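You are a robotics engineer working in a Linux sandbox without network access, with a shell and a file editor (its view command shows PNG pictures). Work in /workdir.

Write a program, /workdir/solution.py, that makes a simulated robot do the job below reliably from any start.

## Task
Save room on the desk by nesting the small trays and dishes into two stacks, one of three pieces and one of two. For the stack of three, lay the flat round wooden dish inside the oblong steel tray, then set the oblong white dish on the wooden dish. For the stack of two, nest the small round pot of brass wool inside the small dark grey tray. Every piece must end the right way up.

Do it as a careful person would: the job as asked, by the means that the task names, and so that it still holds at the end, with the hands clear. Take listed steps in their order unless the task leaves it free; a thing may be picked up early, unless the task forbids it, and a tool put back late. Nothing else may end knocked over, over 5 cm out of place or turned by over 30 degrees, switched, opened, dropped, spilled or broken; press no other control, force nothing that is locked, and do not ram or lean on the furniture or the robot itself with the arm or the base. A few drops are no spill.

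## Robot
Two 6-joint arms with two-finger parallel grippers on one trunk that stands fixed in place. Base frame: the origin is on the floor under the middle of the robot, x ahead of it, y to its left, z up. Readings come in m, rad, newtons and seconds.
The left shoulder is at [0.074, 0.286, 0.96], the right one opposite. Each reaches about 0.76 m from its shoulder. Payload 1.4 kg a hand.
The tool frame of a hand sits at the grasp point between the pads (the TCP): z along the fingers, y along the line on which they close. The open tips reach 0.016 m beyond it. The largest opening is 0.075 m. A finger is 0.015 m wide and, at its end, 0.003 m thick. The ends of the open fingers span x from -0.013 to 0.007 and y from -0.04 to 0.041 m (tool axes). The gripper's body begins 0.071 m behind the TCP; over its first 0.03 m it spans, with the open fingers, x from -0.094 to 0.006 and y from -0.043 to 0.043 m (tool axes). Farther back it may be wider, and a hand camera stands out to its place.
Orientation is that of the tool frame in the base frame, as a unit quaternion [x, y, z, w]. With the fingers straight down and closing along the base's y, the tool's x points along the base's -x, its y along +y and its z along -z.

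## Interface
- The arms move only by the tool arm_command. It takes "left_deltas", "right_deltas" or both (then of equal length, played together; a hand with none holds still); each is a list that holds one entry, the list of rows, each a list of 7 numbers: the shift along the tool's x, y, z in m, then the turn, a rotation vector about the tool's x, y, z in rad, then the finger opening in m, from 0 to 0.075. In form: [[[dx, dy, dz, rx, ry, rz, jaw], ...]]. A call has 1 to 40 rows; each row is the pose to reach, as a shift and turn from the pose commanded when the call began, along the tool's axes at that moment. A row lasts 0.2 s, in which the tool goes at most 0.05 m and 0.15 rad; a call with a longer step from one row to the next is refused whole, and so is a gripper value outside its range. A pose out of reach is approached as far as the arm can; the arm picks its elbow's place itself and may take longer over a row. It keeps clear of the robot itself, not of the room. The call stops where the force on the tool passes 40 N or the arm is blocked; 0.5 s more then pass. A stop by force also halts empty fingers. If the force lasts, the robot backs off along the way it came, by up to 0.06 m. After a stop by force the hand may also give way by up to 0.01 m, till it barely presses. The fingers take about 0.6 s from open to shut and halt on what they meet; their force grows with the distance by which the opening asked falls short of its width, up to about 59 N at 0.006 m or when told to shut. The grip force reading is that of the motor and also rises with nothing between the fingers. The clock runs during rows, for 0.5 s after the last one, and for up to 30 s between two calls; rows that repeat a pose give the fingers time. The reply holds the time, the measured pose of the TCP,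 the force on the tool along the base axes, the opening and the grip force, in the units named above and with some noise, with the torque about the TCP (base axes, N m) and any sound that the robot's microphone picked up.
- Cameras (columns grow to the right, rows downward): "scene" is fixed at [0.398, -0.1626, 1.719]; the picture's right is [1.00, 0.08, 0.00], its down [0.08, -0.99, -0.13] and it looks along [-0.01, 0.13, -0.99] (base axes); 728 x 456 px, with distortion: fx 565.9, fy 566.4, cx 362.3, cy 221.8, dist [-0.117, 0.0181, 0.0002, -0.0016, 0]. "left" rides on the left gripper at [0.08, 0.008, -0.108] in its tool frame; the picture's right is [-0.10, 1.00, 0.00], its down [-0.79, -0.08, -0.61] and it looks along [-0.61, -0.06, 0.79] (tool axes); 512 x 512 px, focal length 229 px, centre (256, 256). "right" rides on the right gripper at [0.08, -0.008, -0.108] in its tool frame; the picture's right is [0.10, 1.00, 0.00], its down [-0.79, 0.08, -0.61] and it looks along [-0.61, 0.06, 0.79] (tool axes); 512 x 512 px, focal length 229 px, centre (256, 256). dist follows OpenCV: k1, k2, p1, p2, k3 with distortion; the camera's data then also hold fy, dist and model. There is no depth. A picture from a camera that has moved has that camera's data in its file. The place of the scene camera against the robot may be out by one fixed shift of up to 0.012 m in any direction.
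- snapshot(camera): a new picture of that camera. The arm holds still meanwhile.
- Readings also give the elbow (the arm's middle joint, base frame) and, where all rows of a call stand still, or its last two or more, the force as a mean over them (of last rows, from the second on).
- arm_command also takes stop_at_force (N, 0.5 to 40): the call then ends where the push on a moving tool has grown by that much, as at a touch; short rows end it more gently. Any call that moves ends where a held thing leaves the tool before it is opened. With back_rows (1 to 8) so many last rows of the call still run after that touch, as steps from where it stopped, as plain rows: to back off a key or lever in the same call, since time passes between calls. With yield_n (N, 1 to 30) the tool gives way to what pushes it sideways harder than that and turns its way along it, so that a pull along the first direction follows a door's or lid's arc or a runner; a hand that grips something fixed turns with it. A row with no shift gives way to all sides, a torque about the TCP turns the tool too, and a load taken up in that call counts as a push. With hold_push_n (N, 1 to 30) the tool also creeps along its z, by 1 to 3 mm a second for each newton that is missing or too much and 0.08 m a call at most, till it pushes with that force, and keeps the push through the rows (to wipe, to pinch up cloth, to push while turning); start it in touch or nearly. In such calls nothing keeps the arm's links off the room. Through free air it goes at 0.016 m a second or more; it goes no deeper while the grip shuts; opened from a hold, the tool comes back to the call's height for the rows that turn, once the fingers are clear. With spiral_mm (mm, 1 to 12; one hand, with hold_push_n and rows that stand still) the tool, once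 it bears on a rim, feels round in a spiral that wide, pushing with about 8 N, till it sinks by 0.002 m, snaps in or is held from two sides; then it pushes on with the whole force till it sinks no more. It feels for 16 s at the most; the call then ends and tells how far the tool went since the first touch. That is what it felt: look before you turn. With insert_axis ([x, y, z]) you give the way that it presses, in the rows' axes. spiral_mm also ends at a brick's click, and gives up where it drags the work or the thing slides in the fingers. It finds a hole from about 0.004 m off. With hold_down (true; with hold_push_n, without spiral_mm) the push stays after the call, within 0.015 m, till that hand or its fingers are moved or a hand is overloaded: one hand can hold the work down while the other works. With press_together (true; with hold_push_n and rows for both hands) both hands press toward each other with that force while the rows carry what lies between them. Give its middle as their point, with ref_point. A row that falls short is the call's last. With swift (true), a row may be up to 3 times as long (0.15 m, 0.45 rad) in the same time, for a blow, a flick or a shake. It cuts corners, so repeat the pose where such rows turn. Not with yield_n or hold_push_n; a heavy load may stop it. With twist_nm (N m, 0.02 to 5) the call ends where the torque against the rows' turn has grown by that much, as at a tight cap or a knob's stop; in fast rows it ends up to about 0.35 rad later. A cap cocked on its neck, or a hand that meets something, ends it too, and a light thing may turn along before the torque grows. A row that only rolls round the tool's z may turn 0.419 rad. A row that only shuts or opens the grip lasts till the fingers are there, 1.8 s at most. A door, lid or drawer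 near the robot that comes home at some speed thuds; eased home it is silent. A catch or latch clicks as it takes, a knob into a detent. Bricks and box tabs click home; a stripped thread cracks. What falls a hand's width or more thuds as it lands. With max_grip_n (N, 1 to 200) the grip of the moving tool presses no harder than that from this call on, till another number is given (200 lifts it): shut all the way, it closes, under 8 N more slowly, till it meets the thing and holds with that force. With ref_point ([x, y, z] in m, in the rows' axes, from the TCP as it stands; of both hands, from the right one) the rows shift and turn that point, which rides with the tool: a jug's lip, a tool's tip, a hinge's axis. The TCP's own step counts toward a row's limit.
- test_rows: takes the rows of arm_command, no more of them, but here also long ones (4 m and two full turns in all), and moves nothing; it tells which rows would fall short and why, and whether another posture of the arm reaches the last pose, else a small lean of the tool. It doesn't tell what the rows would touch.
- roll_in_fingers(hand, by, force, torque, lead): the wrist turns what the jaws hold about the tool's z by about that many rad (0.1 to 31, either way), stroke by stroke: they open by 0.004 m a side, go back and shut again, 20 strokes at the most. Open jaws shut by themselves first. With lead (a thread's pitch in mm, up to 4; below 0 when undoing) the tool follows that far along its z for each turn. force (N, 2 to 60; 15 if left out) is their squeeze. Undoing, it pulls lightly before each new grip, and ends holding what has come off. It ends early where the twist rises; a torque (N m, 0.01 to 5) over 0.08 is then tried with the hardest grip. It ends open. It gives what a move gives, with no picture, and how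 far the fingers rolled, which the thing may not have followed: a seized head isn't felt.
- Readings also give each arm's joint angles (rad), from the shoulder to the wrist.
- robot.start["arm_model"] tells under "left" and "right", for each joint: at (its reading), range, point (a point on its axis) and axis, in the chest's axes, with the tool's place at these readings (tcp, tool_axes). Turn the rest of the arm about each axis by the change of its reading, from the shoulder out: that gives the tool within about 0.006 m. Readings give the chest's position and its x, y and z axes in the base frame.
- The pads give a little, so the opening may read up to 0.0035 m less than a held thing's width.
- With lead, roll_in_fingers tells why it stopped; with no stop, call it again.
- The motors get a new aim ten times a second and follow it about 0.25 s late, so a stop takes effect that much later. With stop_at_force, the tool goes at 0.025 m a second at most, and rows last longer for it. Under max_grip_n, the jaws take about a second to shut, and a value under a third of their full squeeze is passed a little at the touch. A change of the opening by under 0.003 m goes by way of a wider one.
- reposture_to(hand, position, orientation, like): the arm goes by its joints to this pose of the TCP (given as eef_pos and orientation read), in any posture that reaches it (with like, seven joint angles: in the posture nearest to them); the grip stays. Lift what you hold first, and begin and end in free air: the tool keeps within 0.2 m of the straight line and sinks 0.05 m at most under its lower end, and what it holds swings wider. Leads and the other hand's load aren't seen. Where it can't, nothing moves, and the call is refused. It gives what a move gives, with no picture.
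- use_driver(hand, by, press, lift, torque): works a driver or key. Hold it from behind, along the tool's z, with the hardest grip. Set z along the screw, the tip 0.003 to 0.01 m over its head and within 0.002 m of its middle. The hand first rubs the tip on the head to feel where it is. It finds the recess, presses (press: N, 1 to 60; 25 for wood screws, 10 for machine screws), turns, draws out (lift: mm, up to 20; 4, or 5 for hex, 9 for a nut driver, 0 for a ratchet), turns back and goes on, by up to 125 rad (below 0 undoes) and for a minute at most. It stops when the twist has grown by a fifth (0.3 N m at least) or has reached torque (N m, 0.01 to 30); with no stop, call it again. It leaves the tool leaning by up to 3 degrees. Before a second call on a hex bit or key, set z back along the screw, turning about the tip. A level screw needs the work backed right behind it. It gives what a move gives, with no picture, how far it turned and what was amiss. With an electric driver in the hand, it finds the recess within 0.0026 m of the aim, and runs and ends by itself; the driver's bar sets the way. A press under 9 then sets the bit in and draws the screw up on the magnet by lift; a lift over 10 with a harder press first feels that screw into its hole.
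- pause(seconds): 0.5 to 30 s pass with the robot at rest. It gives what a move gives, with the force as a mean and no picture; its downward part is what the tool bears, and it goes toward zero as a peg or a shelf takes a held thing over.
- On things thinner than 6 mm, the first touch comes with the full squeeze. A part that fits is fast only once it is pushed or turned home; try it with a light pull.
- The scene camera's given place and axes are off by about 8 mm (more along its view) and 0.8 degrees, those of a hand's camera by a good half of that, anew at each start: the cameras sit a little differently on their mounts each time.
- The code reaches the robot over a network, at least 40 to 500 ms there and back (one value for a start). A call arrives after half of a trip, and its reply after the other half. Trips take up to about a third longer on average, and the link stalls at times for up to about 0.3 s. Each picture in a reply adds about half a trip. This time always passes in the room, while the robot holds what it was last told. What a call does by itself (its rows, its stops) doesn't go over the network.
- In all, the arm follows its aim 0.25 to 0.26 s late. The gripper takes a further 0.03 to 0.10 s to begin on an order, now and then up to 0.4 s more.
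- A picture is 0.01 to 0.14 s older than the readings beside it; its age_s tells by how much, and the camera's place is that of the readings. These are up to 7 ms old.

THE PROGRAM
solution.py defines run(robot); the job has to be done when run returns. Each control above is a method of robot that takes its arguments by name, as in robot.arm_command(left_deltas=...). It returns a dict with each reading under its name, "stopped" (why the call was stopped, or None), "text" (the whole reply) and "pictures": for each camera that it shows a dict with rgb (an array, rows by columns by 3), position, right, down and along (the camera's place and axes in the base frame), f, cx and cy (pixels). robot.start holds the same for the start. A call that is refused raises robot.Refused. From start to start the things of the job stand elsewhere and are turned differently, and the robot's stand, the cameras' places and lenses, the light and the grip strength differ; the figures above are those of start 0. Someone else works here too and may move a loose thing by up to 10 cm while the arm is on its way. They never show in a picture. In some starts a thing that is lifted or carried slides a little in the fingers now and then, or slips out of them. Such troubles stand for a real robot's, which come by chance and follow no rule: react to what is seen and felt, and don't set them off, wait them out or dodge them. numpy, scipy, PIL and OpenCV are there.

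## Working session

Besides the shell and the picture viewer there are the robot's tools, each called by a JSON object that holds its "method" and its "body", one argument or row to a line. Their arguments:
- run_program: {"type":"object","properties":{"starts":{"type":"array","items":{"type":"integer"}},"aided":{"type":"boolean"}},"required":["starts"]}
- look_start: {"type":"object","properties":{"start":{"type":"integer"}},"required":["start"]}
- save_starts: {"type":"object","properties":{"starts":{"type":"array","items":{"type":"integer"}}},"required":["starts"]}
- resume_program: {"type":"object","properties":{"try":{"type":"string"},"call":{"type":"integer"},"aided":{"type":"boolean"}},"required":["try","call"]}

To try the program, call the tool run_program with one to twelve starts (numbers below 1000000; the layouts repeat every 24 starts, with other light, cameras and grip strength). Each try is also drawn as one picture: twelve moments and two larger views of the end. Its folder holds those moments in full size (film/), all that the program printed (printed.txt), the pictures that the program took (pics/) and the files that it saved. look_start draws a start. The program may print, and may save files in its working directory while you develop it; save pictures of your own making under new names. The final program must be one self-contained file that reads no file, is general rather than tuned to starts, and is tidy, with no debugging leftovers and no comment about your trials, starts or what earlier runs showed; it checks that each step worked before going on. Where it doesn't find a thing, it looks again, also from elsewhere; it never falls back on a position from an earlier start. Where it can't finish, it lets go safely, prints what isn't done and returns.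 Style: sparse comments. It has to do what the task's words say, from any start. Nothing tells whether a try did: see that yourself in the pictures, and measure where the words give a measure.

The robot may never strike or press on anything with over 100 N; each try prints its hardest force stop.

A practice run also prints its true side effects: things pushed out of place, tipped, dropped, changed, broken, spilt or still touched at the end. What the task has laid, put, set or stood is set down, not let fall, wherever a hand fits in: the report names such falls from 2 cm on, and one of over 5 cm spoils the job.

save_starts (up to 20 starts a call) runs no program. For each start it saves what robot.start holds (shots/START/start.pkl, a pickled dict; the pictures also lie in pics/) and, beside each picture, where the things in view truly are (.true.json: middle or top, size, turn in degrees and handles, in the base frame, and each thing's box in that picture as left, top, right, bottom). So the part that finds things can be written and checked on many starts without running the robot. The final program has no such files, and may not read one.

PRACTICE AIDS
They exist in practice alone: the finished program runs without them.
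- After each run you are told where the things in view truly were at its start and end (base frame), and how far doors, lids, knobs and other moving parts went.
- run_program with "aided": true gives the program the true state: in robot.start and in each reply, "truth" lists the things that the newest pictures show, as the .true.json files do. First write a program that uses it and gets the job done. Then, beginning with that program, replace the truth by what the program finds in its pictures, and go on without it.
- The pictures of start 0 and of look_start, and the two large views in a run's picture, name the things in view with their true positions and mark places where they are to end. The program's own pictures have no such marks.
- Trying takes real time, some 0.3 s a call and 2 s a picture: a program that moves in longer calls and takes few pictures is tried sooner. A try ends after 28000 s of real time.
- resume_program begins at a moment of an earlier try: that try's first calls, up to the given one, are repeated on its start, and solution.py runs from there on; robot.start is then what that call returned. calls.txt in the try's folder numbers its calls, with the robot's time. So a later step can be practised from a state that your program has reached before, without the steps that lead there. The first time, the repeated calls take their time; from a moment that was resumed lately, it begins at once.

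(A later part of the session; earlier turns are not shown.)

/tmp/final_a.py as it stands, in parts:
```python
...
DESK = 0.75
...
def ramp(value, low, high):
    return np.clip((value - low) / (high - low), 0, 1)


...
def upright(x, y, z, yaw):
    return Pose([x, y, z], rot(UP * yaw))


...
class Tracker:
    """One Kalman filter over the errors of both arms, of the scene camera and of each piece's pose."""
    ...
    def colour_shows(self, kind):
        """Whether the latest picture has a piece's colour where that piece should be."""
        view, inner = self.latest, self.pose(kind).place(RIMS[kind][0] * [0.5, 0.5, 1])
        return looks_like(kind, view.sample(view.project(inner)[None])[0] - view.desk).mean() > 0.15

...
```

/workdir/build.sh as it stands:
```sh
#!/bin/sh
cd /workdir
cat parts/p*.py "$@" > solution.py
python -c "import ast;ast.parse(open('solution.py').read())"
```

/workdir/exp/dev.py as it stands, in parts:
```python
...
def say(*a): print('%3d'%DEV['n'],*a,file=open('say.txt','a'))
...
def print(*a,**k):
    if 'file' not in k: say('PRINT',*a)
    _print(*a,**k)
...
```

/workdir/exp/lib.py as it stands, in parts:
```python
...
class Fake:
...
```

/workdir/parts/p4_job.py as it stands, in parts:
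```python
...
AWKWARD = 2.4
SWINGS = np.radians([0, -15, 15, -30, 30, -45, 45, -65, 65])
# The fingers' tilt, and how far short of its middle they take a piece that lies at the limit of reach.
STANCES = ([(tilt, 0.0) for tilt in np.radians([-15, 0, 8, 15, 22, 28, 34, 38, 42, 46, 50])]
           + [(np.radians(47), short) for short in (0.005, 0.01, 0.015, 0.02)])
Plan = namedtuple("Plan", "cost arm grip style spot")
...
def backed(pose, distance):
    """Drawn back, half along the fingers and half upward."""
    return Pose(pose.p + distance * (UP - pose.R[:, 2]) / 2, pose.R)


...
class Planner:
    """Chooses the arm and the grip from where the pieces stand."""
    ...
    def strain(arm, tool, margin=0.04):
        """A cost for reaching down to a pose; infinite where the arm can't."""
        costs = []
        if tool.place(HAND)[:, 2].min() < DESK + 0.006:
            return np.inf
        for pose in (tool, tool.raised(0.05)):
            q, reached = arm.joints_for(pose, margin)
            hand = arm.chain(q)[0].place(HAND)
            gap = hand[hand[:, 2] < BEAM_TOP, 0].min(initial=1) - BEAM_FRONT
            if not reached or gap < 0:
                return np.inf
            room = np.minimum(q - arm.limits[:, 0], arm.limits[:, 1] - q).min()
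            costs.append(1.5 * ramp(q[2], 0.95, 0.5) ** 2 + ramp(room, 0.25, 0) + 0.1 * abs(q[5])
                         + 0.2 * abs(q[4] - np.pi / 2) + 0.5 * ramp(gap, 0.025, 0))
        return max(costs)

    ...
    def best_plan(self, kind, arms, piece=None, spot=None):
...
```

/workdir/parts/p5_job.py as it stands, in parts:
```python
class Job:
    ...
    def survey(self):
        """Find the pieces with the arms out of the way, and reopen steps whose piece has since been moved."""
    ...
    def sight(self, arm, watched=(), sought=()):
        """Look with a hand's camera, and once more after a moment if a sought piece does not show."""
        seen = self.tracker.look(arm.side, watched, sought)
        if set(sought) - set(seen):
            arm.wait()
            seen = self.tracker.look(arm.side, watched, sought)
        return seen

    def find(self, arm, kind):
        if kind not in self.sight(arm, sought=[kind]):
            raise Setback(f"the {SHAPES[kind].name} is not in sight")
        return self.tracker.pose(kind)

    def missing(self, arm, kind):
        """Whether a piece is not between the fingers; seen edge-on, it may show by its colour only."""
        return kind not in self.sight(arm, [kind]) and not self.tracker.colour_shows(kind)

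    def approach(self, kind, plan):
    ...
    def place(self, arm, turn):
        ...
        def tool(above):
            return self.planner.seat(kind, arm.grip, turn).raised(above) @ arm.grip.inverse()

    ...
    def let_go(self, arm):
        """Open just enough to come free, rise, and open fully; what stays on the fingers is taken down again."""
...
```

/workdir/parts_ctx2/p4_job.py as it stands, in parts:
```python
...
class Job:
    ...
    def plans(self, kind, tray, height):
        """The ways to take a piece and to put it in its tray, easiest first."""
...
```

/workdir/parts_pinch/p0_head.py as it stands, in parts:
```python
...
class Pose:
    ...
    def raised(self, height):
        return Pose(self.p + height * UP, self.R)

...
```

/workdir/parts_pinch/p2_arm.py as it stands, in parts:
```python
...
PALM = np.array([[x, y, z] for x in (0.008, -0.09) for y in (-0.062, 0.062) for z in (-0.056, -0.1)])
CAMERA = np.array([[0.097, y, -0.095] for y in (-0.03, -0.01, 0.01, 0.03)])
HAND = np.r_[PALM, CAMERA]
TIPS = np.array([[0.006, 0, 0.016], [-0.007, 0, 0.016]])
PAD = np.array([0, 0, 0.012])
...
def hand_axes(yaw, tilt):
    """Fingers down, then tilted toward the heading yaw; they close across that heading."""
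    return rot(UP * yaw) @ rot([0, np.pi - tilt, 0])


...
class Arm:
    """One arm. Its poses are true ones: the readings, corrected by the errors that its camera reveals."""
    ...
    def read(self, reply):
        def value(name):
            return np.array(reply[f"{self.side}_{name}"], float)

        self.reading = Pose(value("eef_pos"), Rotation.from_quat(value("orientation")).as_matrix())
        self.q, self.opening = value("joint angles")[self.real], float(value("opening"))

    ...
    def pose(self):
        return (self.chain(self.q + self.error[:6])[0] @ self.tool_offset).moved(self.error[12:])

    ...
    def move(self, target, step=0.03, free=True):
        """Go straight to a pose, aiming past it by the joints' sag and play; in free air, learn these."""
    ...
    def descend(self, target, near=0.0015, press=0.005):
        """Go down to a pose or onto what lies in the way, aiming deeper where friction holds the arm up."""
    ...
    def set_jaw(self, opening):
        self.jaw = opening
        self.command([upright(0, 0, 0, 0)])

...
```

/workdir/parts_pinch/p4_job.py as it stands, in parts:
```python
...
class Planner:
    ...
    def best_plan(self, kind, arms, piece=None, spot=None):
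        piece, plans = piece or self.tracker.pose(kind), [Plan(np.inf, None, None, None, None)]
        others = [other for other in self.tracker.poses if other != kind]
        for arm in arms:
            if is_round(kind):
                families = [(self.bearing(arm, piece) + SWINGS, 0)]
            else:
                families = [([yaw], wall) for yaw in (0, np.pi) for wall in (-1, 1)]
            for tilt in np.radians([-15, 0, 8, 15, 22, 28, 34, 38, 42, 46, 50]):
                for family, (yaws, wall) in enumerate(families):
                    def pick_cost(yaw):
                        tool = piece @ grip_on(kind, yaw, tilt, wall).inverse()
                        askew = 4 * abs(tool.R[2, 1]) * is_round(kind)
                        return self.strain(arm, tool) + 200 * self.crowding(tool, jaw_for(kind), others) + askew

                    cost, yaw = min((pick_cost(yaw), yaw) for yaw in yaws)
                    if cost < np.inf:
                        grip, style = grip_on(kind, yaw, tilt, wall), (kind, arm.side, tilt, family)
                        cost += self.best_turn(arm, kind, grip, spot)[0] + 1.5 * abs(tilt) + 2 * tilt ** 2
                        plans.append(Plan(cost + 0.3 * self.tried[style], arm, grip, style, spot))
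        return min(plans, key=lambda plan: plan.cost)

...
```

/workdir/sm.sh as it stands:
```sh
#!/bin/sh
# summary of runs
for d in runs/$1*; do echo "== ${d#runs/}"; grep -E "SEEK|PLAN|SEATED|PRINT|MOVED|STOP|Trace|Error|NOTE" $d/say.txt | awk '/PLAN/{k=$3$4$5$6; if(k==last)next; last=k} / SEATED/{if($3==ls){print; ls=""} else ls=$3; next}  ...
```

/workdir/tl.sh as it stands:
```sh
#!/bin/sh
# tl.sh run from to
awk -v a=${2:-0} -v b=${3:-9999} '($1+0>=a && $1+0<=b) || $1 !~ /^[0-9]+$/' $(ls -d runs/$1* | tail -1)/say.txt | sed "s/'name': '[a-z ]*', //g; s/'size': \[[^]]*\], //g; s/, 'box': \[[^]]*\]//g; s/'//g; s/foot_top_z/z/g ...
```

```bash
cd /workdir && grep -E "PRINT|look|STOP|Trace|MOVED" runs/033_start24/say.txt | cut -c1-170
```

```text
  3 look s pot q1.00 z-0.0 l0.0 e(9.4,2.1,-0.0) T0|white q0.97 z0.0 l0.0 e(7.0,0.9,0.0)1.1 T0|steel q0.96 z-0.0 l0.0 e(6.6,2.4,-0.0)1.1 T0|grey q0.90 z0.0 l0.0 e(8.6,3.0,
  4 look s wood q0.67 z0.0 l0.0 e(10.1,5.2,0.5) T0|pot|white|steel|grey
  6 look r wood q0.78 z0.0 l0.0 e(6.7,4.6,0.5) T0|grey
  8 look r wood q0.85 z0.0 l0.0 e(6.8,4.6,0.5) T0
 10 look r wood q0.77 z0.0 l0.0 e(6.9,4.6,0.5) T0
 11 PRINT tilt 44 aim 20.0 tip 19.9 cam 35.8 pitch 44.3 F [-1.3, -0.2, 2.6] [0.0, 0.06, 0.01]
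 12 PRINT tilt 44 aim 12.0 tip 13.3 cam 27.9 pitch 44.8 F [1.4, -0.7, 2.3] [-0.03, 0.09, 0.0]
 13 PRINT tilt 44 aim 6.0 tip 7.0 cam 21.6 pitch 44.8 F [-2.2, -0.6, 1.3] [0.0, 0.01, -0.01]
 14 PRINT tilt 44 aim 2.0 tip 1.2 cam 18.0 pitch 43.9 F [-2.9, -0.5, 2.0] [0.03, -0.01, 0.04]
 15 PRINT tilt 44 aim -2.0 tip 1.6 cam 16.5 pitch 44.6 F [-1.9, -0.5, 1.7] [-0.02, 0.05, 0.05]
 16 look r wood q0.67 z0.0 l0.0 e(6.9,4.7,0.5) T0
 18 look r wood q0.83 z0.0 l0.0 e(6.7,4.7,0.5) T0
 19 PRINT tilt 47 aim 20.0 tip 20.5 cam 28.2 pitch 47.6 F [-0.9, 0.8, 2.4] [0.05, 0.05, -0.02]
 20 PRINT tilt 47 aim 12.0 tip 13.7 cam 20.8 pitch 47.8 F [0.0, 0.4, 1.0] [-0.02, 0.07, 0.01]
 21 PRINT tilt 47 aim 6.0 tip 7.5 cam 14.9 pitch 47.7 F [-1.7, 0.2, 1.3] [0.0, 0.04, 0.02]
 22 PRINT tilt 47 aim 2.0 tip 1.1 cam 9.8 pitch 47.2 F [-1.2, -0.3, 1.1] [0.0, 0.04, 0.02]
 23 PRINT tilt 47 aim -2.0 tip -0.3 cam 7.1 pitch 47.7 F [-2.4, 0.4, 1.6] [-0.04, 0.14, -0.03]
 24 look r wood q0.72 z0.0 l0.0 e(6.6,4.8,0.5) T0
 26 look r wood q0.72 z0.0 l0.0 e(6.4,4.8,0.5) T0
 27 PRINT tilt 50 aim 20.0 tip 20.6 cam 21.1 pitch 50.4 F [-1.0, 0.0, 1.8] [0.01, 0.06, -0.04]
 28 PRINT tilt 50 aim 12.0 tip 11.9 cam 12.2 pitch 50.5 F [-3.3, 0.0, 1.9] [-0.03, 0.07, 0.04]
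 29 PRINT tilt 50 aim 6.0 tip 7.4 cam 7.2 pitch 50.7 F [-0.9, 0.2, 0.5] [-0.04, 0.05, 0.0]
 30 PRINT tilt 50 aim 2.0 tip 2.1 cam 3.0 pitch 50.3 F [-0.3, 0.0, 1.9] [-0.01, 0.04, -0.01]
 31 PRINT tilt 50 aim -2.0 tip -0.4 cam 0.1 pitch 50.4 F [-4.9, -1.3, 2.5] [0.0, 0.06, 0.02]
 32 look r wood MISSING
 34 look r wood q0.70 z0.0 l0.0 e(6.5,4.8,0.5) T0
 35 PRINT tilt 53 aim 20.0 tip 17.4 cam 11.3 pitch 53.1 F [-0.3, 0.2, 1.4] [-0.05, 0.06, 0.02]
 36 PRINT tilt 53 aim 12.0 tip 7.8 cam 2.4 pitch 52.8 F [-4.8, -0.8, 2.1] [0.0, 0.11, -0.01]
 37 PRINT tilt 53 aim 6.0 tip 2.4 cam -2.6 pitch 52.6 F [-3.5, -0.6, 2.0] [-0.03, 0.02, -0.01]
 38 PRINT tilt 53 aim 2.0 tip -0.4 cam -5.4 pitch 52.6 F [-4.5, -1.6, 1.9] [0.0, 0.04, -0.03]
 39 PRINT tilt 53 aim -2.0 tip -0.4 cam -7.3 pitch 53.4 F [-4.2, -0.7, 3.5] [0.03, 0.01, -0.02]
 40 look r wood MISSING
 42 look r wood q0.73 z0.0 l0.0 e(6.5,4.8,0.5) T0
 43 PRINT tilt 56 aim 20.0 tip 17.8 cam 4.6 pitch 55.9 F [-2.8, -1.0, 1.8] [-0.02, 0.07, -0.04]
 44 PRINT tilt 56 aim 12.0 tip 7.8 cam -4.1 pitch 55.4 F [-3.9, -0.6, 2.4] [-0.02, 0.1, -0.01]
 45 PRINT tilt 56 aim 6.0 tip 4.3 cam -8.5 pitch 55.8 F [-2.6, -0.2, 1.9] [0.0, 0.07, -0.03]
 46 PRINT tilt 56 aim 2.0 tip 0.8 cam -12.4 pitch 55.9 F [-3.0, 0.1, 2.8] [-0.01, 0.05, 0.01]
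 47 PRINT tilt 56 aim -2.0 tip 0.3 cam -13.5 pitch 56.2 F [-3.7, -0.9, 3.5] [0.01, 0.07, 0.0]
 48 look r wood MISSING
 52 look r wood q0.77 z-0.0 l0.0 e(6.5,4.8,0.5) T0
 53 PRINT tilt 59 aim 20.0 tip 18.3 cam -2.3 pitch 58.9 F [-2.8, -0.7, 4.2] [-0.03, 0.12, 0.01]
 54 PRINT tilt 59 aim 12.0 tip 8.9 cam -10.6 pitch 58.4 F [-4.5, -0.2, 2.6] [0.03, -0.02, -0.01]
 55 PRINT tilt 59 aim 6.0 tip 6.8 cam -12.7 pitch 58.4 F [-4.8, -0.8, 5.0] [-0.03, 0.55, 0.0]
 56 PRINT tilt 59 aim 2.0 tip 6.5 cam -12.7 pitch 58.3 F [-3.1, -0.6, 7.1] [-0.04, 1.04, 0.04]
 57 look r wood MISSING
```

```bash
cd /workdir && python vs.py 033:24 32 40 48 -c 212,300,812,750 -k 2 -s 0.8 && grep -n "def looks_like" -A22 parts/p1_vision.py
```

```text
68:def looks_like(kind, colour):
69-    """How well a colour, taken against the desk's, suits the inside of a piece."""
70-    r, g, b = np.moveaxis(colour, -1, 0)
71-    light = (r + g + b) / 3
72-    if kind == "wood":
73-        return ramp(r - g, 0.12, 0.24) * ramp(r - g, 0.65, 0.5) * ramp((r - g) - (g - b), -0.06, 0.04)
74-    if kind == "pot":
75-        return brassy(colour) * ramp(light, 1.0, 0.7)
76-    if kind == "white":
77-        return ramp(light, 0.45, 0.7) * ramp(r - b, 0.2, 0.1)
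78-    if kind == "grey":
79-        return ramp(light, -0.6, -0.35) * ramp(light, 0.7, 0.45) * ramp(r - b, 0.4, 0.25)
80-    return ramp(light, -0.45, -0.2) * ramp(g - b, 0.4, 0.25)
81-
82-
83-Match = namedtuple("Match", "score pose scale")
84-
85-
86-def search(view, kind, around, radius, yaws, scales=(1.0,), mask=1, step=0.0015):
87-    """The best match of a piece that is shifted and turned within the plane of a pose."""
88-    s = SHAPES[kind]
89-    size = np.hypot(s.length, s.width) / 2 * max(scales) + 0.005
90-    points, colour, seen = view.top_down(around @ upright(0, 0, s.height, 0), radius + size, step, mask)
```

View /workdir/viz/a.jpg

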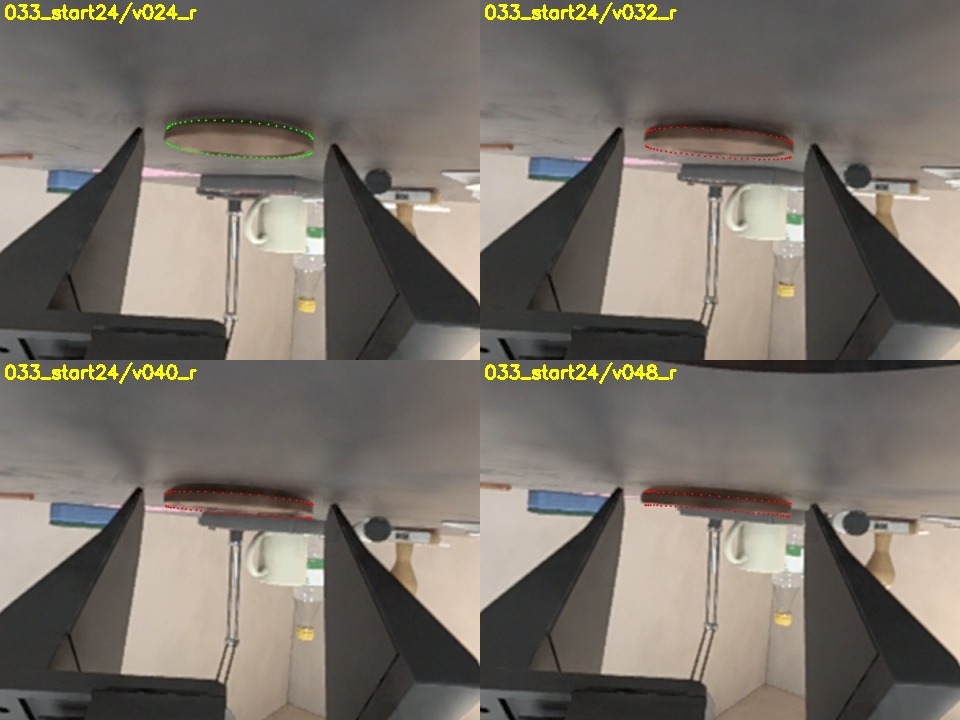

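```bash
cd /workdir && cp parts_ctx6/p4_job.py parts/ && python - <<'EOF'
p4=open('parts/p4_job.py').read()
old='''        if tool.place(HAND)[:, 2].min() < DESK + 0.006:
'''
assert old in p4
p4=p4.replace(old,'''        if tool.place(HAND)[:, 2].min() + HAND_MARGIN < DESK + 0.002:
''')
old='''            for tilt in np.radians([-15, 0, 8, 15, 22, 28, 34, 38, 42, 46, 50]):
'''
assert old in p4
p4=p4.replace(old,'''            for tilt in TILTS:
''')
p4=p4.replace('''SWINGS = np.radians([0, -15, 15, -30, 30, -45, 45, -65, 65])
''','''SWINGS = np.radians([0, -15, 15, -30, 30, -45, 45, -65, 65])
TILTS = np.radians([-15, 0, 8, 15, 22, 28, 34, 38, 42, 46, 49, 52, 54])
''')
old='''                        plans.append(Plan(cost + 0.3 * self.tried[style], arm, grip, style, spot))
'''
assert old in p4
p4=p4.replace(old,'''                        cost += 0 if spot else 2 * ramp(tilt, 0.8, 0.85)  # the camera is too low to see into a tray
'''+old)
open('parts/p4_job.py','w').write(p4)
p0=open('parts/p2_arm.py').read()
old='HAND = np.r_[PALM, CAMERA]\n'
assert old in p0
p0=p0.replace(old,'HAND, HAND_MARGIN = np.r_[PALM, CAMERA], 0.0125  # these points stand that far clear of the housing\n')
open('parts/p2_arm.py','w').write(p0)
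p5=open('parts/p5_job.py').read()
old='''        return kind not in self.sight(arm, [kind]) and not self.tracker.colour_shows(kind)
'''
assert old in p5
p5=p5.replace(old,'''        can_tell = (arm.pose @ arm.mount).p[2] > DESK + 0.028
        return can_tell and kind not in self.sight(arm, [kind]) and not self.tracker.colour_shows(kind)
''')
open('parts/p5_job.py','w').write(p5)
EOF
./build.sh && diff solution.py /tmp/final_a.py; cat > exp/st3.py <<'EOF'
exec(open('exp/lib.py').read())
D=pickle.load(open('runs/025_start47/rec.pkl','rb')); rb=Fake(D['start']); arms={s:Arm(rb,s) for s in('left','right')}; tr=Tracker(rb,arms); pl=Planner(arms,tr)
tr.poses={'steel':upright(.53,.091,DESK,np.radians(54)),'white':upright(.346,.104,DESK,np.radians(130)),'pot':upright(.521,-.194,DESK,0),'grey':upright(.597,-.064,DESK,np.radians(-36))}
for r in (0.6,0.64,0.65,0.66,0.67,0.684,0.69,0.695,0.705):
    tr.poses['wood']=upright(0.074+r*np.cos(.12),-.286+r*np.sin(.12),DESK,0.3); t=time.time(); s=''
    for spot in (None,upright(.4,-.08,DESK,0)):
        p=pl.best_plan('wood',list(arms.values()),spot=spot); s+=' | none' if not p.arm else ' | tilt %.0f c%.2f'%(np.degrees(p.style[2]),p.cost)
    print(r,s,'%.1fs'%(time.time()-t))
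EOF
python exp/st3.py; ./build.sh exp/dev.py
```

```text
361c361
< HAND, HAND_MARGIN = np.r_[PALM, CAMERA], 0.0125  # these points stand that far clear of the housing
---
> HAND = np.r_[PALM, CAMERA]
822d821
< TILTS = np.radians([-15, 0, 8, 15, 22, 28, 34, 38, 42, 46, 49, 52, 54])
892c891
<         if tool.place(HAND)[:, 2].min() + HAND_MARGIN < DESK + 0.002:
---
>         if tool.place(HAND)[:, 2].min() < DESK + 0.006:
932c931
<             for tilt in TILTS:
---
>             for tilt in np.radians([-15, 0, 8, 15, 22, 28, 34, 38, 42, 46, 50]):
943d941
<                         cost += 0 if spot else 2 * ramp(tilt, 0.8, 0.85)  # the camera is too low to see into a tray
1071,1072c1069
<         can_tell = (arm.pose @ arm.mount).p[2] > DESK + 0.028
<         return can_tell and kind not in self.sight(arm, [kind]) and not self.tracker.colour_shows(kind)
---
>         return kind not in self.sight(arm, [kind]) and not self.tracker.colour_shows(kind)
0.6  | tilt 38 c2.48 | tilt 34 c1.81 4.3s
0.64  | tilt 42 c3.37 | tilt 46 c2.51 4.6s
0.65  | tilt 46 c3.61 | tilt 46 c2.72 3.4s
0.66  | tilt 46 c4.28 | tilt 49 c2.92 2.8s
0.67  | tilt 52 c5.94 | tilt 52 c3.16 2.7s
0.684  | tilt 54 c6.44 | tilt 54 c3.66 2.8s
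0.69  | tilt 54 c6.97 | tilt 54 c4.19 2.9s
0.695  | none | none 2.7s
0.705  | none | none 3.5s
```

{"method": "run_program", "body": {
  "starts": [1007],
  "aided": true
}}

```text
start 1007: the program ran to its end; ended at 170 s after 102 calls; force stops 0; side effects: none; picture: runs/034_start1007/film.png
truly, at the start (base frame, m): small wooden dish middle [0.66, -0.24, 0.753], turned 37.0 degrees; steel rod tray middle [0.53, 0.091, 0.76], turned 54.0 degrees; weighing dish middle [0.346, 0.104, 0.757], turned 130.0 degrees; brass wool tip cleaner middle [0.521, -0.194, 0.76], turned 149.0 degrees; small grey tray middle [0.597, -0.064, 0.757], turned -36.0 degrees; rechargeable battery middle [0.177, 0.247, 0.757], turned -45.0 degrees; rechargeable battery middle [0.212, 0.283, 0.757], turned -45.0 degrees; solder wire reel middle [0.385, 0.322, 0.764], turned -45.0 degrees; rechargeable battery middle [0.248, 0.318, 0.757], turned -45.0 degrees; small copper square middle [0.52, 0.279, 0.764], turned -37.0 degrees; heatproof tile middle [0.52, 0.279, 0.756], turned -45.0 degrees; soldering iron lead middle [0.364, 0.443, 0.757]; mobile phone middle [0.704, 0.088, 0.754], turned -52.0 degrees
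truly, at the end (base frame, m): steel rod tray middle [0.532, 0.089, 0.76], turned 54.0 degrees; weighing dish middle [0.535, 0.093, 0.771], turned -127.0 degrees; brass wool tip cleaner middle [0.6, -0.063, 0.764], turned 152.0 degrees; small grey tray middle [0.597, -0.064, 0.757], turned -36.0 degrees; soldering iron lead middle [0.364, 0.443, 0.757]; rechargeable battery middle [0.248, 0.318, 0.757], turned -45.0 degrees; solder wire reel middle [0.385, 0.322, 0.764], turned -45.0 degrees; soldering heat dial middle [0.43, 0.563, 0.79], turned to 0.0 degrees (shut 0.0, open 240.0); rechargeable battery middle [0.212, 0.283, 0.757], turned -45.0 degrees; soldering station switch middle [0.471, 0.535, 0.786], turned to -11.0 degrees (shut -11.0, open 11.0); soldering iron middle [0.539, 0.487, 0.788], turned -45.0 degrees; rechargeable battery middle [0.177, 0.247, 0.757], turned -45.0 degrees; soldering iron rest middle [0.52, 0.47, 0.772], turned -45.0 degrees; soldering station middle [0.491, 0.605, 0.797], turned -45.0 degrees; small copper square middle [0.52, 0.279, 0.764], turned -37.0 degrees; heatproof tile middle [0.52, 0.279, 0.756], turned -45.0 degrees
truly, parts that move: soldering heat dial turns from 0 (shut) to 240 (open) degrees: 0 at the start, 0 to 0 on the way, 0 at the end; soldering station switch turns from -11 (shut) to 11 (open) degrees: -11 at the start, -11 to -11 on the way, -11 at the end
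Both stacks are done.
```

```bash
cd /workdir && ./sm.sh 034; W=170 ./tl.sh 034 8 42
```

```text
== 034_start1007
 4 wood right t34 c2.28; 6 wood right t38 c2.50; 30 S wood (1.3,-0.2,2.7) true (-1.4,0.2,3.5) t0; 33 white left t0 c0.21; 63 MOVED wood (2,-1,-2) 0 T 0; 63 MOVED steel (2,-2,0) 0 T 0; 65 S white (4.8,0,14.7) true (5,-0.1,14) t6; 67 pot right t34 c1.63; 73 MOVED pot (-3,62,0) 0 T 0; 98 MOVED pot (3,1,-1) 0 T 0;100 S pot (-1.7,-2.7,4.6) true (1.8,2.6,4) t0;102 Both stacks are done.;
  8 look r wood q0.87 z-0.0 l0.0 e(2.5,-5.9,0.5) T0
  9   move r to (642.9,-247.7,50.1) err (-0.5,-0.9,0.2) (-0.1,0.0,0.1) e1.14 F [-6.0, -1.1, 0.8] open 69.9 
 10 look r wood q0.78 z-0.0 l0.0 e(2.7,-5.9,0.5) T0
 11   move r to (648.6,-247.2,34.0) err (1.5,-0.9,0.4) (0.1,-0.2,-0.0) e1.09 F [-2.5, -0.1, 0.7] open 69.9 
 12   move r to (655.3,-246.6,14.3) err (0.1,-0.1,1.7) (0.1,-0.2,-0.0) e1.04 F [-5.9, -1.2, 2.4] open 69.9 contact
 13   move r to (655.3,-246.6,12.6) err (1.2,-0.1,3.2) (-0.0,-0.3,-0.1) e1.04 F [-8.1, -1.1, 2.8] open 69.9 contact
 14 look r wood q0.76 z-0.0 l0.0 e(2.8,-5.9,0.5) T0
 15   jaw r 0.0 -> 56.0 49.9 F [-4.8, -0.6, 1.8] z 16.8
 16   move r to (657.2,-246.1,50.8) err (0.9,-0.3,3.1) (0.1,-0.6,0.1) e1.01 F [1.2, -0.1, -2.0] open 56.0 
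 17 look r wood q0.77 z37.9 l0.9 e(2.5,-5.8,1.4) T1 grip(5.0,0.0,16.5)
 18   move r to (530.8,81.5,50.1) err (-1.4,0.6,1.2) (0.0,-0.2,-0.1) e0.92 F [-5.2, -5.3, 1.2] open 56.0 
 19 look r wood q0.80 z33.3 l0.8 e(5.9,-3.9,-0.2) T1 grip(4.8,-0.0,17.8)|steel q0.96 z0.0 l0.0 e(4.4,-5.5,0.0)-0.4 T0
 20   move r to (529.8,79.4,43.8) err (-0.4,-0.4,0.3) (-0.0,0.1,0.0) e1.00 F [8.1, 6.5, -1.5] open 56.0 
 21 look r wood q0.77 z26.2 l0.5 e(6.6,-3.9,-0.3) T2 grip(4.5,0.0,18.3)|steel q0.97 z0.0 l0.0 e(4.3,-5.5,0.0)-0.4 T0
 22   move r to (529.4,78.9,20.9) err (0.4,0.7,-0.3) (0.1,-0.2,-0.0) e1.04 F [2.9, 2.5, 0.5] open 56.0 contact
 23 look r wood q0.73 z4.7 l0.2 e(6.6,-3.2,-0.8) T2 grip(4.0,-0.1,18.7)|steel q0.85 z0.0 l0.0 e(4.3,-5.4,0.0)-0.4 T0
 23 SEATED wood (1.8,-0.3,4.7) (0.1,-0.1)  true (-1.4,0.2,5.5) tilt 2
 24   jaw r 61.0 -> 61.0 0.1 F [-0.6, 0.3, 1.3] z 21.2
 25   move r to (530.2,79.7,51.6) err (1.8,0.8,1.6) (0.0,-0.1,-0.0) e0.99 F [-0.5, 1.4, -2.0] open 61.0 
 26   jaw r 75.0 -> 75.0 0.0 F [1.5, 1.0, -2.0] z 54.2
 27   move r to (521.3,66.2,102.8) err (1.3,0.3,2.3) (0.3,-0.4,0.2) e1.08 F [3.7, 2.8, 0.0] open 75.0 
 28 look r wood q0.80 z2.1 l1.7 e(6.4,-3.0,-1.4) T0|steel q0.92 z0.0 l0.0 e(4.5,-5.5,0.0)-0.4 T0
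 29   move r to (481.5,95.4,104.4) err (0.2,0.4,-0.5) (-0.1,0.2,0.5) e1.19 F [5.5, 4.9, -0.1] open 75.0 
 30 look r wood q0.82 z2.7 l1.7 e(6.3,-3.3,-0.8) T0|steel q0.90 z0.0 l0.0 e(4.3,-5.3,0.0)-0.4 T0
 30 SEATED wood (1.3,-0.2,2.7) (-1.6,-0.4)  true (-1.4,0.2,3.5) tilt 0
 31   move r to (300.0,-450.0,230.0) err (-4.4,2.4,0.9) (0.0,0.3,-0.1) e1.57 F [-3.0, 1.4, -2.1] open 75.0 
 32 look s wood q0.77 z3.5 l2.2 e(6.0,-3.7,0.0) T0|pot q1.00 z-0.0 l0.0 e(3.4,-5.8,-0.0) T0|white q0.98 z-0.0 l0.0 e(4.2,-3.5,-0.0)-0.8 T0|steel q0.97 z0.0 l0.0 e(4.7,-4.
 33 look s wood q0.77 z3.8 l2.4 e(5.9,-3.7,0.3) T0|pot|white|steel|grey
 33 PLAN white  left tilt 0 family 2 cost 0.21
 34   move l to (376.3,121.9,173.0) err (0.0,-2.2,-0.6) (-0.4,-0.1,0.2) e1.38 F [-4.7, 3.4, -2.1] open 75.1 
 35 look l white q0.95 z0.0 l0.0 e(4.8,-2.4,0.0)-1.0 T0|steel
 35 PLAN white  left tilt 0 family 2 cost 0.22
 36   move l to (376.8,122.7,103.0) err (1.2,0.2,1.4) (0.4,-0.3,0.0) e1.56 F [-0.9, -0.5, 1.8] open 75.1 
 37 look l white q0.97 z0.0 l0.0 e(4.8,-2.4,0.0)-1.0 T0
 38   move l to (376.8,122.7,63.0) err (-1.1,1.1,-2.1) (0.1,0.4,-0.3) e1.64 F [-5.4, 3.1, 1.1] open 30.5 
 39 look l white q0.88 z0.0 l0.0 e(4.8,-2.4,0.0)-1.0 T0
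 40   move l to (376.8,122.7,45.0) err (0.0,-0.4,1.1) (-0.2,-0.3,-0.0) e1.67 F [-0.3, -0.3, 1.9] open 30.5 
 41   move l to (376.8,122.7,23.0) err (-1.7,0.5,-0.5) (0.2,0.3,-0.0) e1.69 F [-0.7, 0.2, 1.7] open 30.5 contact
 42 look l white q0.74 z0.0 l0.0 e(4.7,-2.3,0.0)-0.9 T0
```

```bash
cd /workdir && cat > exp/far.py <<'EOF'

def push_out(job,to):
    arm=job.arms['right']; tr=job.tracker
    def at(r,tilt):
        d=tr.pose('wood').p-arm.points[0]; h=np.arctan2(d[1],d[0]); axes=hand_axes(h,tilt)
        return Pose(np.r_[arm.points[0][:2]+r*np.array([np.cos(h),np.sin(h)]),DESK+0.0]-min(TIPS@axes.T,key=lambda t:t[2]),axes)
    r0=lambda: np.linalg.norm((tr.pose('wood').p-arm.points[0])[:2])
    for d in (0.15,0.06): arm.move(backed(at(r0()-0.04,0.75),d)); job.find(arm,'wood')
    arm.set_jaw(0.022); a,b=at(r0()-0.04,0.75),at(to-0.026,0.83)
    arm.descend(a); arm.move(b.raised(-0.004),step=0.005,free=False); arm.move(backed(arm.pose,0.08)); job.let_go(arm); job.survey(); say('PRINT pushed to r %.3f'%r0())
_init=Job.__init__
def _init2(job,robot):
    _init(job,robot); job.survey(); push_out(job,0.678)
Job.__init__=_init2
EOF
./build.sh exp/dev.py exp/far.py; python - <<'EOF'
import json,glob,numpy as np
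for n in range(24):
    T=json.load(open(glob.glob(f'shots/{n}/pics/*scene*.true.json')[0])); T=T if isinstance(T,list) else T.get('things',T)
    c=[t for t in T if t['name']=='small wooden dish'][0]['centre']; r=np.hypot(c[0]-.074,c[1]+.286)
    if r>0.555: print(n,c,round(r,3))
EOF
```

```text
0 [0.66, -0.237, 0.753] 0.588
4 [0.67, -0.202, 0.753] 0.602
14 [0.634, -0.255, 0.753] 0.561
16 [0.663, -0.187, 0.753] 0.597
19 [0.624, -0.2, 0.753] 0.557
23 [0.661, -0.24, 0.753] 0.589
```

{"method": "run_program", "body": {
  "starts": [24,23],
  "aided": true
}}

```text
start 24: the program ran to its end; ended at 193 s after 112 calls; force stops 0; side effects: none; picture: runs/035_start24/film.png
truly, at the start (base frame, m): small wooden dish middle [0.66, -0.237, 0.753], turned 16.0 degrees; steel rod tray middle [0.462, 0.105, 0.76], turned -138.0 degrees; weighing dish middle [0.334, -0.001, 0.757], turned -131.0 degrees; brass wool tip cleaner middle [0.468, -0.173, 0.76], turned -21.0 degrees; small grey tray middle [0.593, -0.11, 0.757], turned -142.0 degrees; rechargeable battery middle [0.141, 0.283, 0.757], turned -45.0 degrees; solder wire reel middle [0.315, 0.322, 0.764], turned -45.0 degrees; rechargeable battery middle [0.177, 0.318, 0.757], turned -45.0 degrees; small copper square middle [0.449, 0.279, 0.764], turned -37.0 degrees; heatproof tile middle [0.449, 0.279, 0.756], turned -45.0 degrees; mobile phone middle [0.633, 0.088, 0.754], turned -52.0 degrees; soldering iron lead middle [0.294, 0.443, 0.757]
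truly, at the end (base frame, m): steel rod tray middle [0.46, 0.108, 0.76], turned -138.0 degrees; weighing dish middle [0.466, 0.108, 0.772], turned 42.0 degrees; brass wool tip cleaner middle [0.598, -0.106, 0.764], turned -12.0 degrees; small grey tray middle [0.6, -0.103, 0.757], turned -130.0 degrees; soldering iron lead middle [0.294, 0.443, 0.757]; solder wire reel middle [0.315, 0.322, 0.764], turned -45.0 degrees; soldering heat dial middle [0.359, 0.563, 0.79], turned to 0.0 degrees (shut 0.0, open 240.0); soldering station switch middle [0.4, 0.535, 0.786], turned to -11.0 degrees (shut -11.0, open 11.0); soldering iron middle [0.468, 0.487, 0.788], turned -45.0 degrees; soldering iron rest middle [0.449, 0.47, 0.772], turned -45.0 degrees; rechargeable battery middle [0.177, 0.318, 0.757], turned -45.0 degrees; soldering station middle [0.421, 0.605, 0.797], turned -45.0 degrees; small copper square middle [0.449, 0.279, 0.764], turned -37.0 degrees; heatproof tile middle [0.449, 0.279, 0.756], turned -45.0 degrees; rechargeable battery middle [0.141, 0.283, 0.757], turned -45.0 degrees; soldering station plug middle [0.511, 0.709, 0.842], turned -45.0 degrees
truly, parts that move: top pedestal drawer slides from 0 (shut) to 370 (open) mm: 0 at the start, 0 to 0 on the way, 0 at the end; soldering heat dial turns from 0 (shut) to 240 (open) degrees: 0 at the start, 0 to 0 on the way, 0 at the end; soldering station switch turns from -11 (shut) to 11 (open) degrees: -11 at the start, -11 to -11 on the way, -11 at the end
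Both stacks are done.

start 23: the program ran to its end; ended at 297 s after 169 calls; force stops 0; side effects: none; picture: runs/035_start23/film.png
truly, at the start (base frame, m): small wooden dish middle [0.661, -0.24, 0.753], turned 37.0 degrees; steel rod tray middle [0.53, 0.091, 0.76], turned 54.0 degrees; weighing dish middle [0.346, 0.104, 0.757], turned 130.0 degrees; brass wool tip cleaner middle [0.521, -0.194, 0.76], turned 149.0 degrees; small grey tray middle [0.597, -0.063, 0.757], turned -36.0 degrees; rechargeable battery middle [0.177, 0.247, 0.757], turned -45.0 degrees; rechargeable battery middle [0.212, 0.283, 0.757], turned -45.0 degrees; rechargeable battery middle [0.247, 0.318, 0.757], turned -45.0 degrees; solder wire reel middle [0.385, 0.322, 0.764], turned -45.0 degrees; small copper square middle [0.52, 0.28, 0.764], turned -37.0 degrees; heatproof tile middle [0.52, 0.28, 0.756], turned -45.0 degrees
truly, at the end (base frame, m): steel rod tray middle [0.527, 0.093, 0.76], turned 54.0 degrees; weighing dish middle [0.526, 0.087, 0.771], turned 53.0 degrees; brass wool tip cleaner middle [0.598, -0.06, 0.764], turned 155.0 degrees; small grey tray middle [0.597, -0.063, 0.757], turned -36.0 degrees; soldering iron lead middle [0.364, 0.443, 0.757]; rechargeable battery middle [0.247, 0.318, 0.757], turned -45.0 degrees; solder wire reel middle [0.385, 0.322, 0.764], turned -45.0 degrees; soldering heat dial middle [0.43, 0.563, 0.79], turned to 0.0 degrees (shut 0.0, open 240.0); rechargeable battery middle [0.212, 0.283, 0.757], turned -45.0 degrees; soldering station switch middle [0.471, 0.535, 0.786], turned to -11.0 degrees (shut -11.0, open 11.0); soldering iron middle [0.538, 0.487, 0.788], turned -45.0 degrees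; rechargeable battery middle [0.177, 0.247, 0.757], turned -45.0 degrees; soldering iron rest middle [0.52, 0.47, 0.772], turned -45.0 degrees; soldering station middle [0.491, 0.605, 0.797], turned -45.0 degrees; small copper square middle [0.52, 0.28, 0.764], turned -37.0 degrees; heatproof tile middle [0.52, 0.28, 0.756], turned -45.0 degrees
truly, parts that move: soldering heat dial turns from 0 (shut) to 240 (open) degrees: 0 at the start, 0 to 0 on the way, 0 at the end; soldering station switch turns from -11 (shut) to 11 (open) degrees: -11 at the start, -11 to -11 on the way, -11 at the end
Setback: the brass wool pot slipped.
Both stacks are done.
```

```bash
cd /workdir && N=40 ./sm.sh 035; W=175 ./tl.sh 035_start24 18 40; echo; W=175 ./tl.sh 035_start23 18 44
```

```text
== 035_start23
 17 MOVED wood (67,-5,1) -21 T 0; 18 pushed to r 0.679; 20 wood right t52 c5.93; 21 wood to spot (400,-6) right t52 c3.14; 21 wood from spot left t15 c0.53; 23 wood to spot (400,-6) right t52 c3.11; 42 MOVED wood (1,-2,-35) -1 T 0; 43 wood left t15 c0.56; 49 MOVED wood (72,-19,0) -1 T 0; 49 SEEK l wood q0.86 z2.8 l1 e(2.7,10.3,2.3) T0; 52 wood left t22 c0.89; 84 S wood (-0.9,0.5,5.3) true (-1.2,1.6,3.5) t0; 87 white left t0 c0.22;114 MOVED steel (-3,2,0) 0 T 0;116 S white (-6.1,-2.6,13.6) true (-5.4,-2.7,14) t6;118 pot right t34 c1.63;130 Setback: the brass wool pot slipped.;131 STOPPED stopped in row 2 (right hand): the held thing left the tool; the commanded pose is now the measured one;137 MOVED pot (-7,-6,0) -5 T 0;137 SEEK s pot q0.94 z0.8 l1 e(6,7.1,0.8) T0;138 pot right t38 c1.98;167 S pot (0.1,-4.4,2.9) true (-1,3,4) t0;169 Both stacks are done.;
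== 035_start24
 17 MOVED wood (-62,-44,1) 4 T 0; 18 pushed to r 0.546; 20 wood right t28 c1.81; 46 S wood (-2.8,1.5,3.3) true (4.3,-1.2,3.5) t0; 49 white left t0 c0.26; 79 MOVED wood (-2,3,-1) 0 T 0; 79 MOVED steel (-2,3,0) 0 T 0; 81 S white (5.1,-4.1,15.5) true (-4.5,4,15) t5; 83 pot right t28 c1.51;108 MOVED pot (4,4,-1) 7 T 0;108 MOVED grey (7,7,0) 12 T 0;110 S pot (6.6,1.1,5.9) true (3.6,0.4,4) t0;112 Both stacks are done.;
 18 look s wood q0.75 z0.0 l0.0 e(7.8,2.4,-0.5) T0|pot|white|steel|grey
 18 PRINT pushed to r 0.546
 19 look s wood|pot q0.97 z-0.0 l0.0 e(4.9,2.3,-0.0) T0|white q0.97 z0.0 l0.0 e(2.9,1.2,0.0)1.0 T0|steel q0.98 z-0.0 l0.0 e(2.5,2.3,-0.0)1.0 T0|grey q0.98 z0.0 l0.0 e(3.9,2.8,
 20 look s wood q0.60 z0.0 l0.0 e(7.5,3.9,-0.5) T0|pot|white|steel|grey
 20 PLAN wood  right tilt 28 family 0 cost 1.81
 21   move r to (564.7,-278.8,156.2) err (-1.8,1.2,-1.5) (0.6,0.2,0.4) e1.27 F [-7.0, -0.8, -1.0] open 75.1 
 22 look r wood q0.75 z0.0 l0.0 e(7.1,5.3,-0.5) T0|grey
 22 PLAN wood  right tilt 28 family 0 cost 1.81
 23   move r to (580.7,-276.8,90.3) err (0.1,0.7,-0.4) (0.1,-0.0,0.1) e1.32 F [-2.5, -0.8, 2.2] open 75.1 
 24 look r wood q0.75 z0.0 l0.0 e(7.2,5.0,-0.5) T0|grey
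 25   move r to (590.2,-276.7,52.6) err (2.0,-0.8,1.0) (-0.1,-0.5,0.2) e1.31 F [-5.8, -1.3, 0.3] open 70.1 
 26 look r wood q0.73 z0.0 l0.0 e(7.3,4.9,-0.5) T0|grey
 27   move r to (594.6,-276.6,35.7) err (0.5,0.2,-0.4) (-0.1,0.0,-0.2) e1.29 F [-4.2, 0.1, 0.6] open 70.1 
 28   move r to (599.7,-276.3,15.0) err (-1.5,0.0,1.6) (-0.1,0.4,-0.2) e1.27 F [-6.9, -0.1, 3.0] open 70.1 contact
 29   move r to (599.7,-276.3,13.4) err (0.3,-0.6,2.9) (-0.1,-0.2,-0.2) e1.28 F [1.2, -0.2, 3.4] open 70.1 contact
 30 look r wood q0.73 z0.0 l0.0 e(7.3,4.9,-0.5) T0
 31   jaw r 0.0 -> 55.5 58.7 F [1.6, 0.1, 3.7] z 17.4
 32   move r to (599.3,-276.5,51.4) err (0.9,-0.2,2.3) (-0.1,-0.5,-0.0) e1.25 F [0.2, -0.2, -2.3] open 55.5 
 33 look r wood q0.60 z36.6 l0.2 e(8.1,4.5,0.1) T1 grip(2.3,-0.1,18.3)
 34   move r to (460.0,103.8,51.1) err (-0.8,1.6,0.3) (-0.4,-0.2,-0.2) e0.98 F [-4.9, -5.8, -0.9] open 55.5 
 35 look r wood q0.87 z30.9 l1.8 e(5.6,7.1,-0.6) T1 grip(1.4,0.0,19.8)|steel q0.97 z-0.0 l0.0 e(3.2,4.0,-0.0)0.8 T0
 36   move r to (458.9,102.8,44.7) err (-0.6,-0.3,0.8) (-0.2,0.1,-0.0) e1.07 F [4.9, 5.8, -1.4] open 55.5 
 37 look r wood q0.79 z26.8 l0.3 e(5.6,7.1,-0.7) T2 grip(1.1,-0.1,20.2)|steel q0.98 z-0.0 l0.0 e(3.2,4.0,-0.0)0.8 T0
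 38   move r to (458.5,102.6,21.9) err (-0.9,0.5,-0.9) (-0.1,0.1,-0.1) e1.10 F [1.2, 1.3, 1.5] open 55.5 contact
 39 look r wood q0.77 z3.4 l0.0 e(6.2,6.8,-2.1) T2 grip(0.9,-0.0,20.5)|steel q0.86 z-0.0 l0.0 e(3.0,4.1,-0.0)0.8 T0
 39 SEATED wood (-0.2,1.1,3.4) (-0.0,0.0)  true (4.3,-1.2,5.5) tilt 2
 40   jaw r 60.5 -> 60.6 0.0 F [0.5, 1.0, 1.5] z 21.6

 18 look s wood q0.73 z0.0 l0.0 e(8.0,9.1,-0.5) T0|pot|white|steel|grey
 18 PRINT pushed to r 0.679
 19 look s wood|pot q0.99 z-0.0 l0.0 e(6.8,9.2,-0.0) T0|white q1.00 z0.0 l0.0 e(5.2,9.7,0.0)-0.1 T0|steel q0.90 z-0.0 l0.0 e(5.6,10.7,-0.0)-0.1 T0|grey q0.94 z0.0 l0.0 e(6.4,9
 20 look s wood q0.75 z0.0 l0.0 e(7.6,9.9,-0.5) T0|pot|white|steel|grey
 20 PLAN wood  right tilt 52 family 0 cost 5.93
 21 PLAN wood to spot (400.0,-6.0) right tilt 52 family 0 cost 3.14
 21 PLAN wood from spot left tilt 15 family 0 cost 0.53
 22   move r to (667.3,-241.7,133.8) err (2.1,0.9,1.9) (0.4,-0.4,-0.1) e1.28 F [3.3, -1.0, 1.5] open 74.9 
 23 look r wood q0.80 z0.0 l0.0 e(7.6,9.8,-0.5) T0
 23 PLAN wood to spot (400.0,-6.0) right tilt 52 family 0 cost 3.11
 24   move r to (694.8,-239.2,77.2) err (-1.9,-0.2,-1.3) (-0.0,0.3,0.2) e1.16 F [-7.0, -1.8, 0.8] open 74.9 
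 25 look r wood q0.80 z0.0 l0.0 e(7.6,9.6,-0.5) T0
 26   move r to (710.5,-237.8,44.9) err (0.3,-2.1,-0.1) (-0.4,-0.1,-0.4) e1.03 F [-10.8, -1.3, 2.2] open 69.9 
 27 look r wood q0.77 z0.0 l0.0 e(7.8,9.6,-0.5) T0
 28   move r to (717.7,-237.1,30.4) err (-0.6,-0.4,1.0) (-0.4,-0.0,-0.1) e0.95 F [-10.4, -0.7, 1.8] open 69.9 
 29   move r to (726.4,-236.3,12.6) err (-0.2,-0.5,2.9) (0.0,-0.2,0.1) e0.84 F [-10.2, -1.3, 3.1] open 69.9 contact
 30   move r to (726.4,-236.3,9.7) err (1.2,-0.2,6.0) (0.1,-0.2,-0.0) e0.83 F [-4.3, -0.9, 2.1] open 69.9 contact
 31   move r to (726.4,-236.3,7.6) err (2.2,0.4,7.2) (0.3,-0.7,0.2) e0.84 F [-12.7, -0.4, 5.4] open 69.9 contact
 32   jaw r 0.0 -> 55.9 49.9 F [-8.6, -1.8, 4.3] z 14.7
 33   move r to (730.2,-235.0,48.7) err (1.4,-0.0,6.5) (-0.0,-0.4,-0.2) e0.83 F [2.0, -0.2, -2.9] open 55.9 
 34   move r to (395.2,-9.0,48.7) err (-0.9,0.9,-0.1) (0.2,0.2,0.7) e2.33 F [0.9, 0.8, -2.4] open 55.9 
 35 look r wood MISSING
 36   move r to (395.9,-9.7,14.7) err (-0.4,-0.6,-1.0) (-0.1,-0.2,-0.1) e2.33 F [0.1, -0.4, 2.8] open 55.9 contact
 37   jaw r 60.9 -> 60.9 0.0 F [-0.3, -0.3, 1.1] z 13.7
 38   move r to (395.4,-10.4,43.7) err (0.2,-0.3,-0.7) (0.1,-0.1,-0.2) e2.33 F [0.1, 0.3, -2.9] open 60.9 
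 39   jaw r 75.0 -> 75.0 0.0 F [0.2, -1.1, -3.0] z 42.5
 40   move r to (378.3,-25.7,86.4) err (3.2,1.7,0.9) (0.4,-0.4,-0.2) e2.40 F [2.8, 1.7, -1.2] open 75.0 
 41   move r to (300.0,-450.0,230.0) err (-3.3,2.3,5.1) (-0.4,-0.6,0.2) e1.58 F [-3.1, 3.7, -2.4] open 75.0 
 42 MOVED wood (1.0,-2.0,-35.0) -1 T 0
 42 look s wood|pot q0.97 z-0.0 l0.0 e(6.1,7.9,-0.0) T0|white q0.99 z0.0 l0.0 e(3.2,7.6,0.0)0.2 T0|steel q0.90 z-0.0 l0.0 e(3.7,9.3,-0.0)0.2 T0|grey q0.97 z0.0 l0.0 e(5.1,8.4,
 43 look s wood q0.97 z-1.8 l0.8 e(4.5,7.1,-2.3) T0|pot|white|steel|grey
 43 PLAN wood  left tilt 15 family 0 cost 0.56
 44   move l to (382.7,9.4,160.4) err (-1.6,-0.4,-1.6) (0.2,0.4,0.5) e1.36 F [-4.2, 4.1, -0.7] open 75.1 
```

```bash
cd /workdir && W=200 ./tl.sh 035_start24 92 110
```

```text
 92 look r pot q0.76 z-0.0 l0.0 e(4.4,4.5,-0.0) T0
 93   jaw r 0.0 -> 54.7 58.9 F [-2.7, -0.4, 1.9] z 24.7
 94   move r to (466.7,-170.8,58.7) err (-3.1,-1.7,-6.0) (-0.4,1.1,0.0) e1.90 F [0.2, 0.2, -2.5] open 54.7 
 95   move r to (463.6,-172.5,59.4) err (-2.3,-0.9,-3.2) (-0.2,0.7,-0.0) e1.89 F [0.1, -0.5, -2.9] open 54.7 
 96 look r pot q0.78 z32.7 l0.3 e(4.1,3.1,1.7) T2 grip(5.8,0.0,23.3)
 97   move r to (591.7,-107.1,57.5) err (-2.9,-0.7,-2.0) (0.0,0.4,-0.2) e0.89 F [-6.7, -3.2, -0.2] open 54.7 
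 98 look r pot q0.85 z31.4 l0.4 e(3.7,4.6,2.4) T2 grip(6.0,0.1,23.0)|grey q0.90 z0.0 l0.0 e(3.4,4.6,0.0)-0.1 T0
 99   move r to (591.9,-107.0,44.3) err (-2.8,-2.0,-3.3) (-0.5,0.8,-0.2) e0.90 F [-0.4, -1.1, 1.9] open 54.7 
100   move r to (591.9,-107.0,44.3) err (-1.4,-0.3,-2.7) (0.0,0.2,0.2) e0.92 F [3.4, 0.3, -2.5] open 54.7 
101 look r pot q0.78 z17.7 l0.2 e(3.1,4.4,2.7) T2 grip(6.2,0.1,22.8)|grey q0.88 z0.0 l0.0 e(3.4,4.6,0.0)-0.1 T0
102   move r to (592.2,-106.9,27.2) err (1.4,-1.0,2.2) (-0.1,-0.1,-0.1) e0.90 F [-9.3, -3.4, 1.1] open 54.7 contact
103 look r pot q0.68 z6.9 l0.4 e(3.6,5.2,1.9) T2 grip(6.3,0.1,22.9)|grey q0.87 z0.0 l0.0 e(3.4,4.6,0.0)-0.1 T0
103 SEATED pot (1.2,-0.2,6.9) (-0.3,-0.3)  true (-0.8,0.6,5.0) tilt 2
104   jaw r 59.7 -> 59.6 0.1 F [0.7, 0.2, 0.3] z 30.4
105   move r to (593.2,-106.3,60.1) err (3.6,2.0,8.4) (0.2,-0.9,-0.1) e0.84 F [-0.3, -1.4, -1.5] open 59.6 
106   jaw r 75.0 -> 74.6 0.1 F [6.3, 2.6, -0.2] z 72.0
107   move r to (586.0,-107.9,123.8) err (0.9,0.1,1.1) (-0.1,-0.3,0.1) e0.83 F [4.9, 1.1, -2.2] open 74.6 
108 MOVED pot (4.0,4.0,-1.0) 7 T 0
108 MOVED grey (7.0,7.0,0.0) 12 T 0
108 look r pot q0.98 z6.1 l0.7 e(2.2,4.3,2.1) T0|grey MISSING
109   move r to (602.8,-156.3,125.7) err (0.9,-0.5,0.9) (-0.2,-0.2,-0.3) e0.80 F [-7.4, -2.3, -0.9] open 74.6 
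110 look r pot q0.95 z5.9 l0.7 e(2.3,4.4,1.9) T0|grey MISSING
110 SEATED pot (6.6,1.1,5.9) (-0.7,0.1)  true (3.6,0.4,4.0) tilt 0
```

```bash
cd /workdir && ./build.sh && cp solution.py /tmp/final_b.py && rm -rf parts_pinch && cp -r parts parts_ctx7 && ./build.sh exp/dev.py
```

```text
(no output)
```

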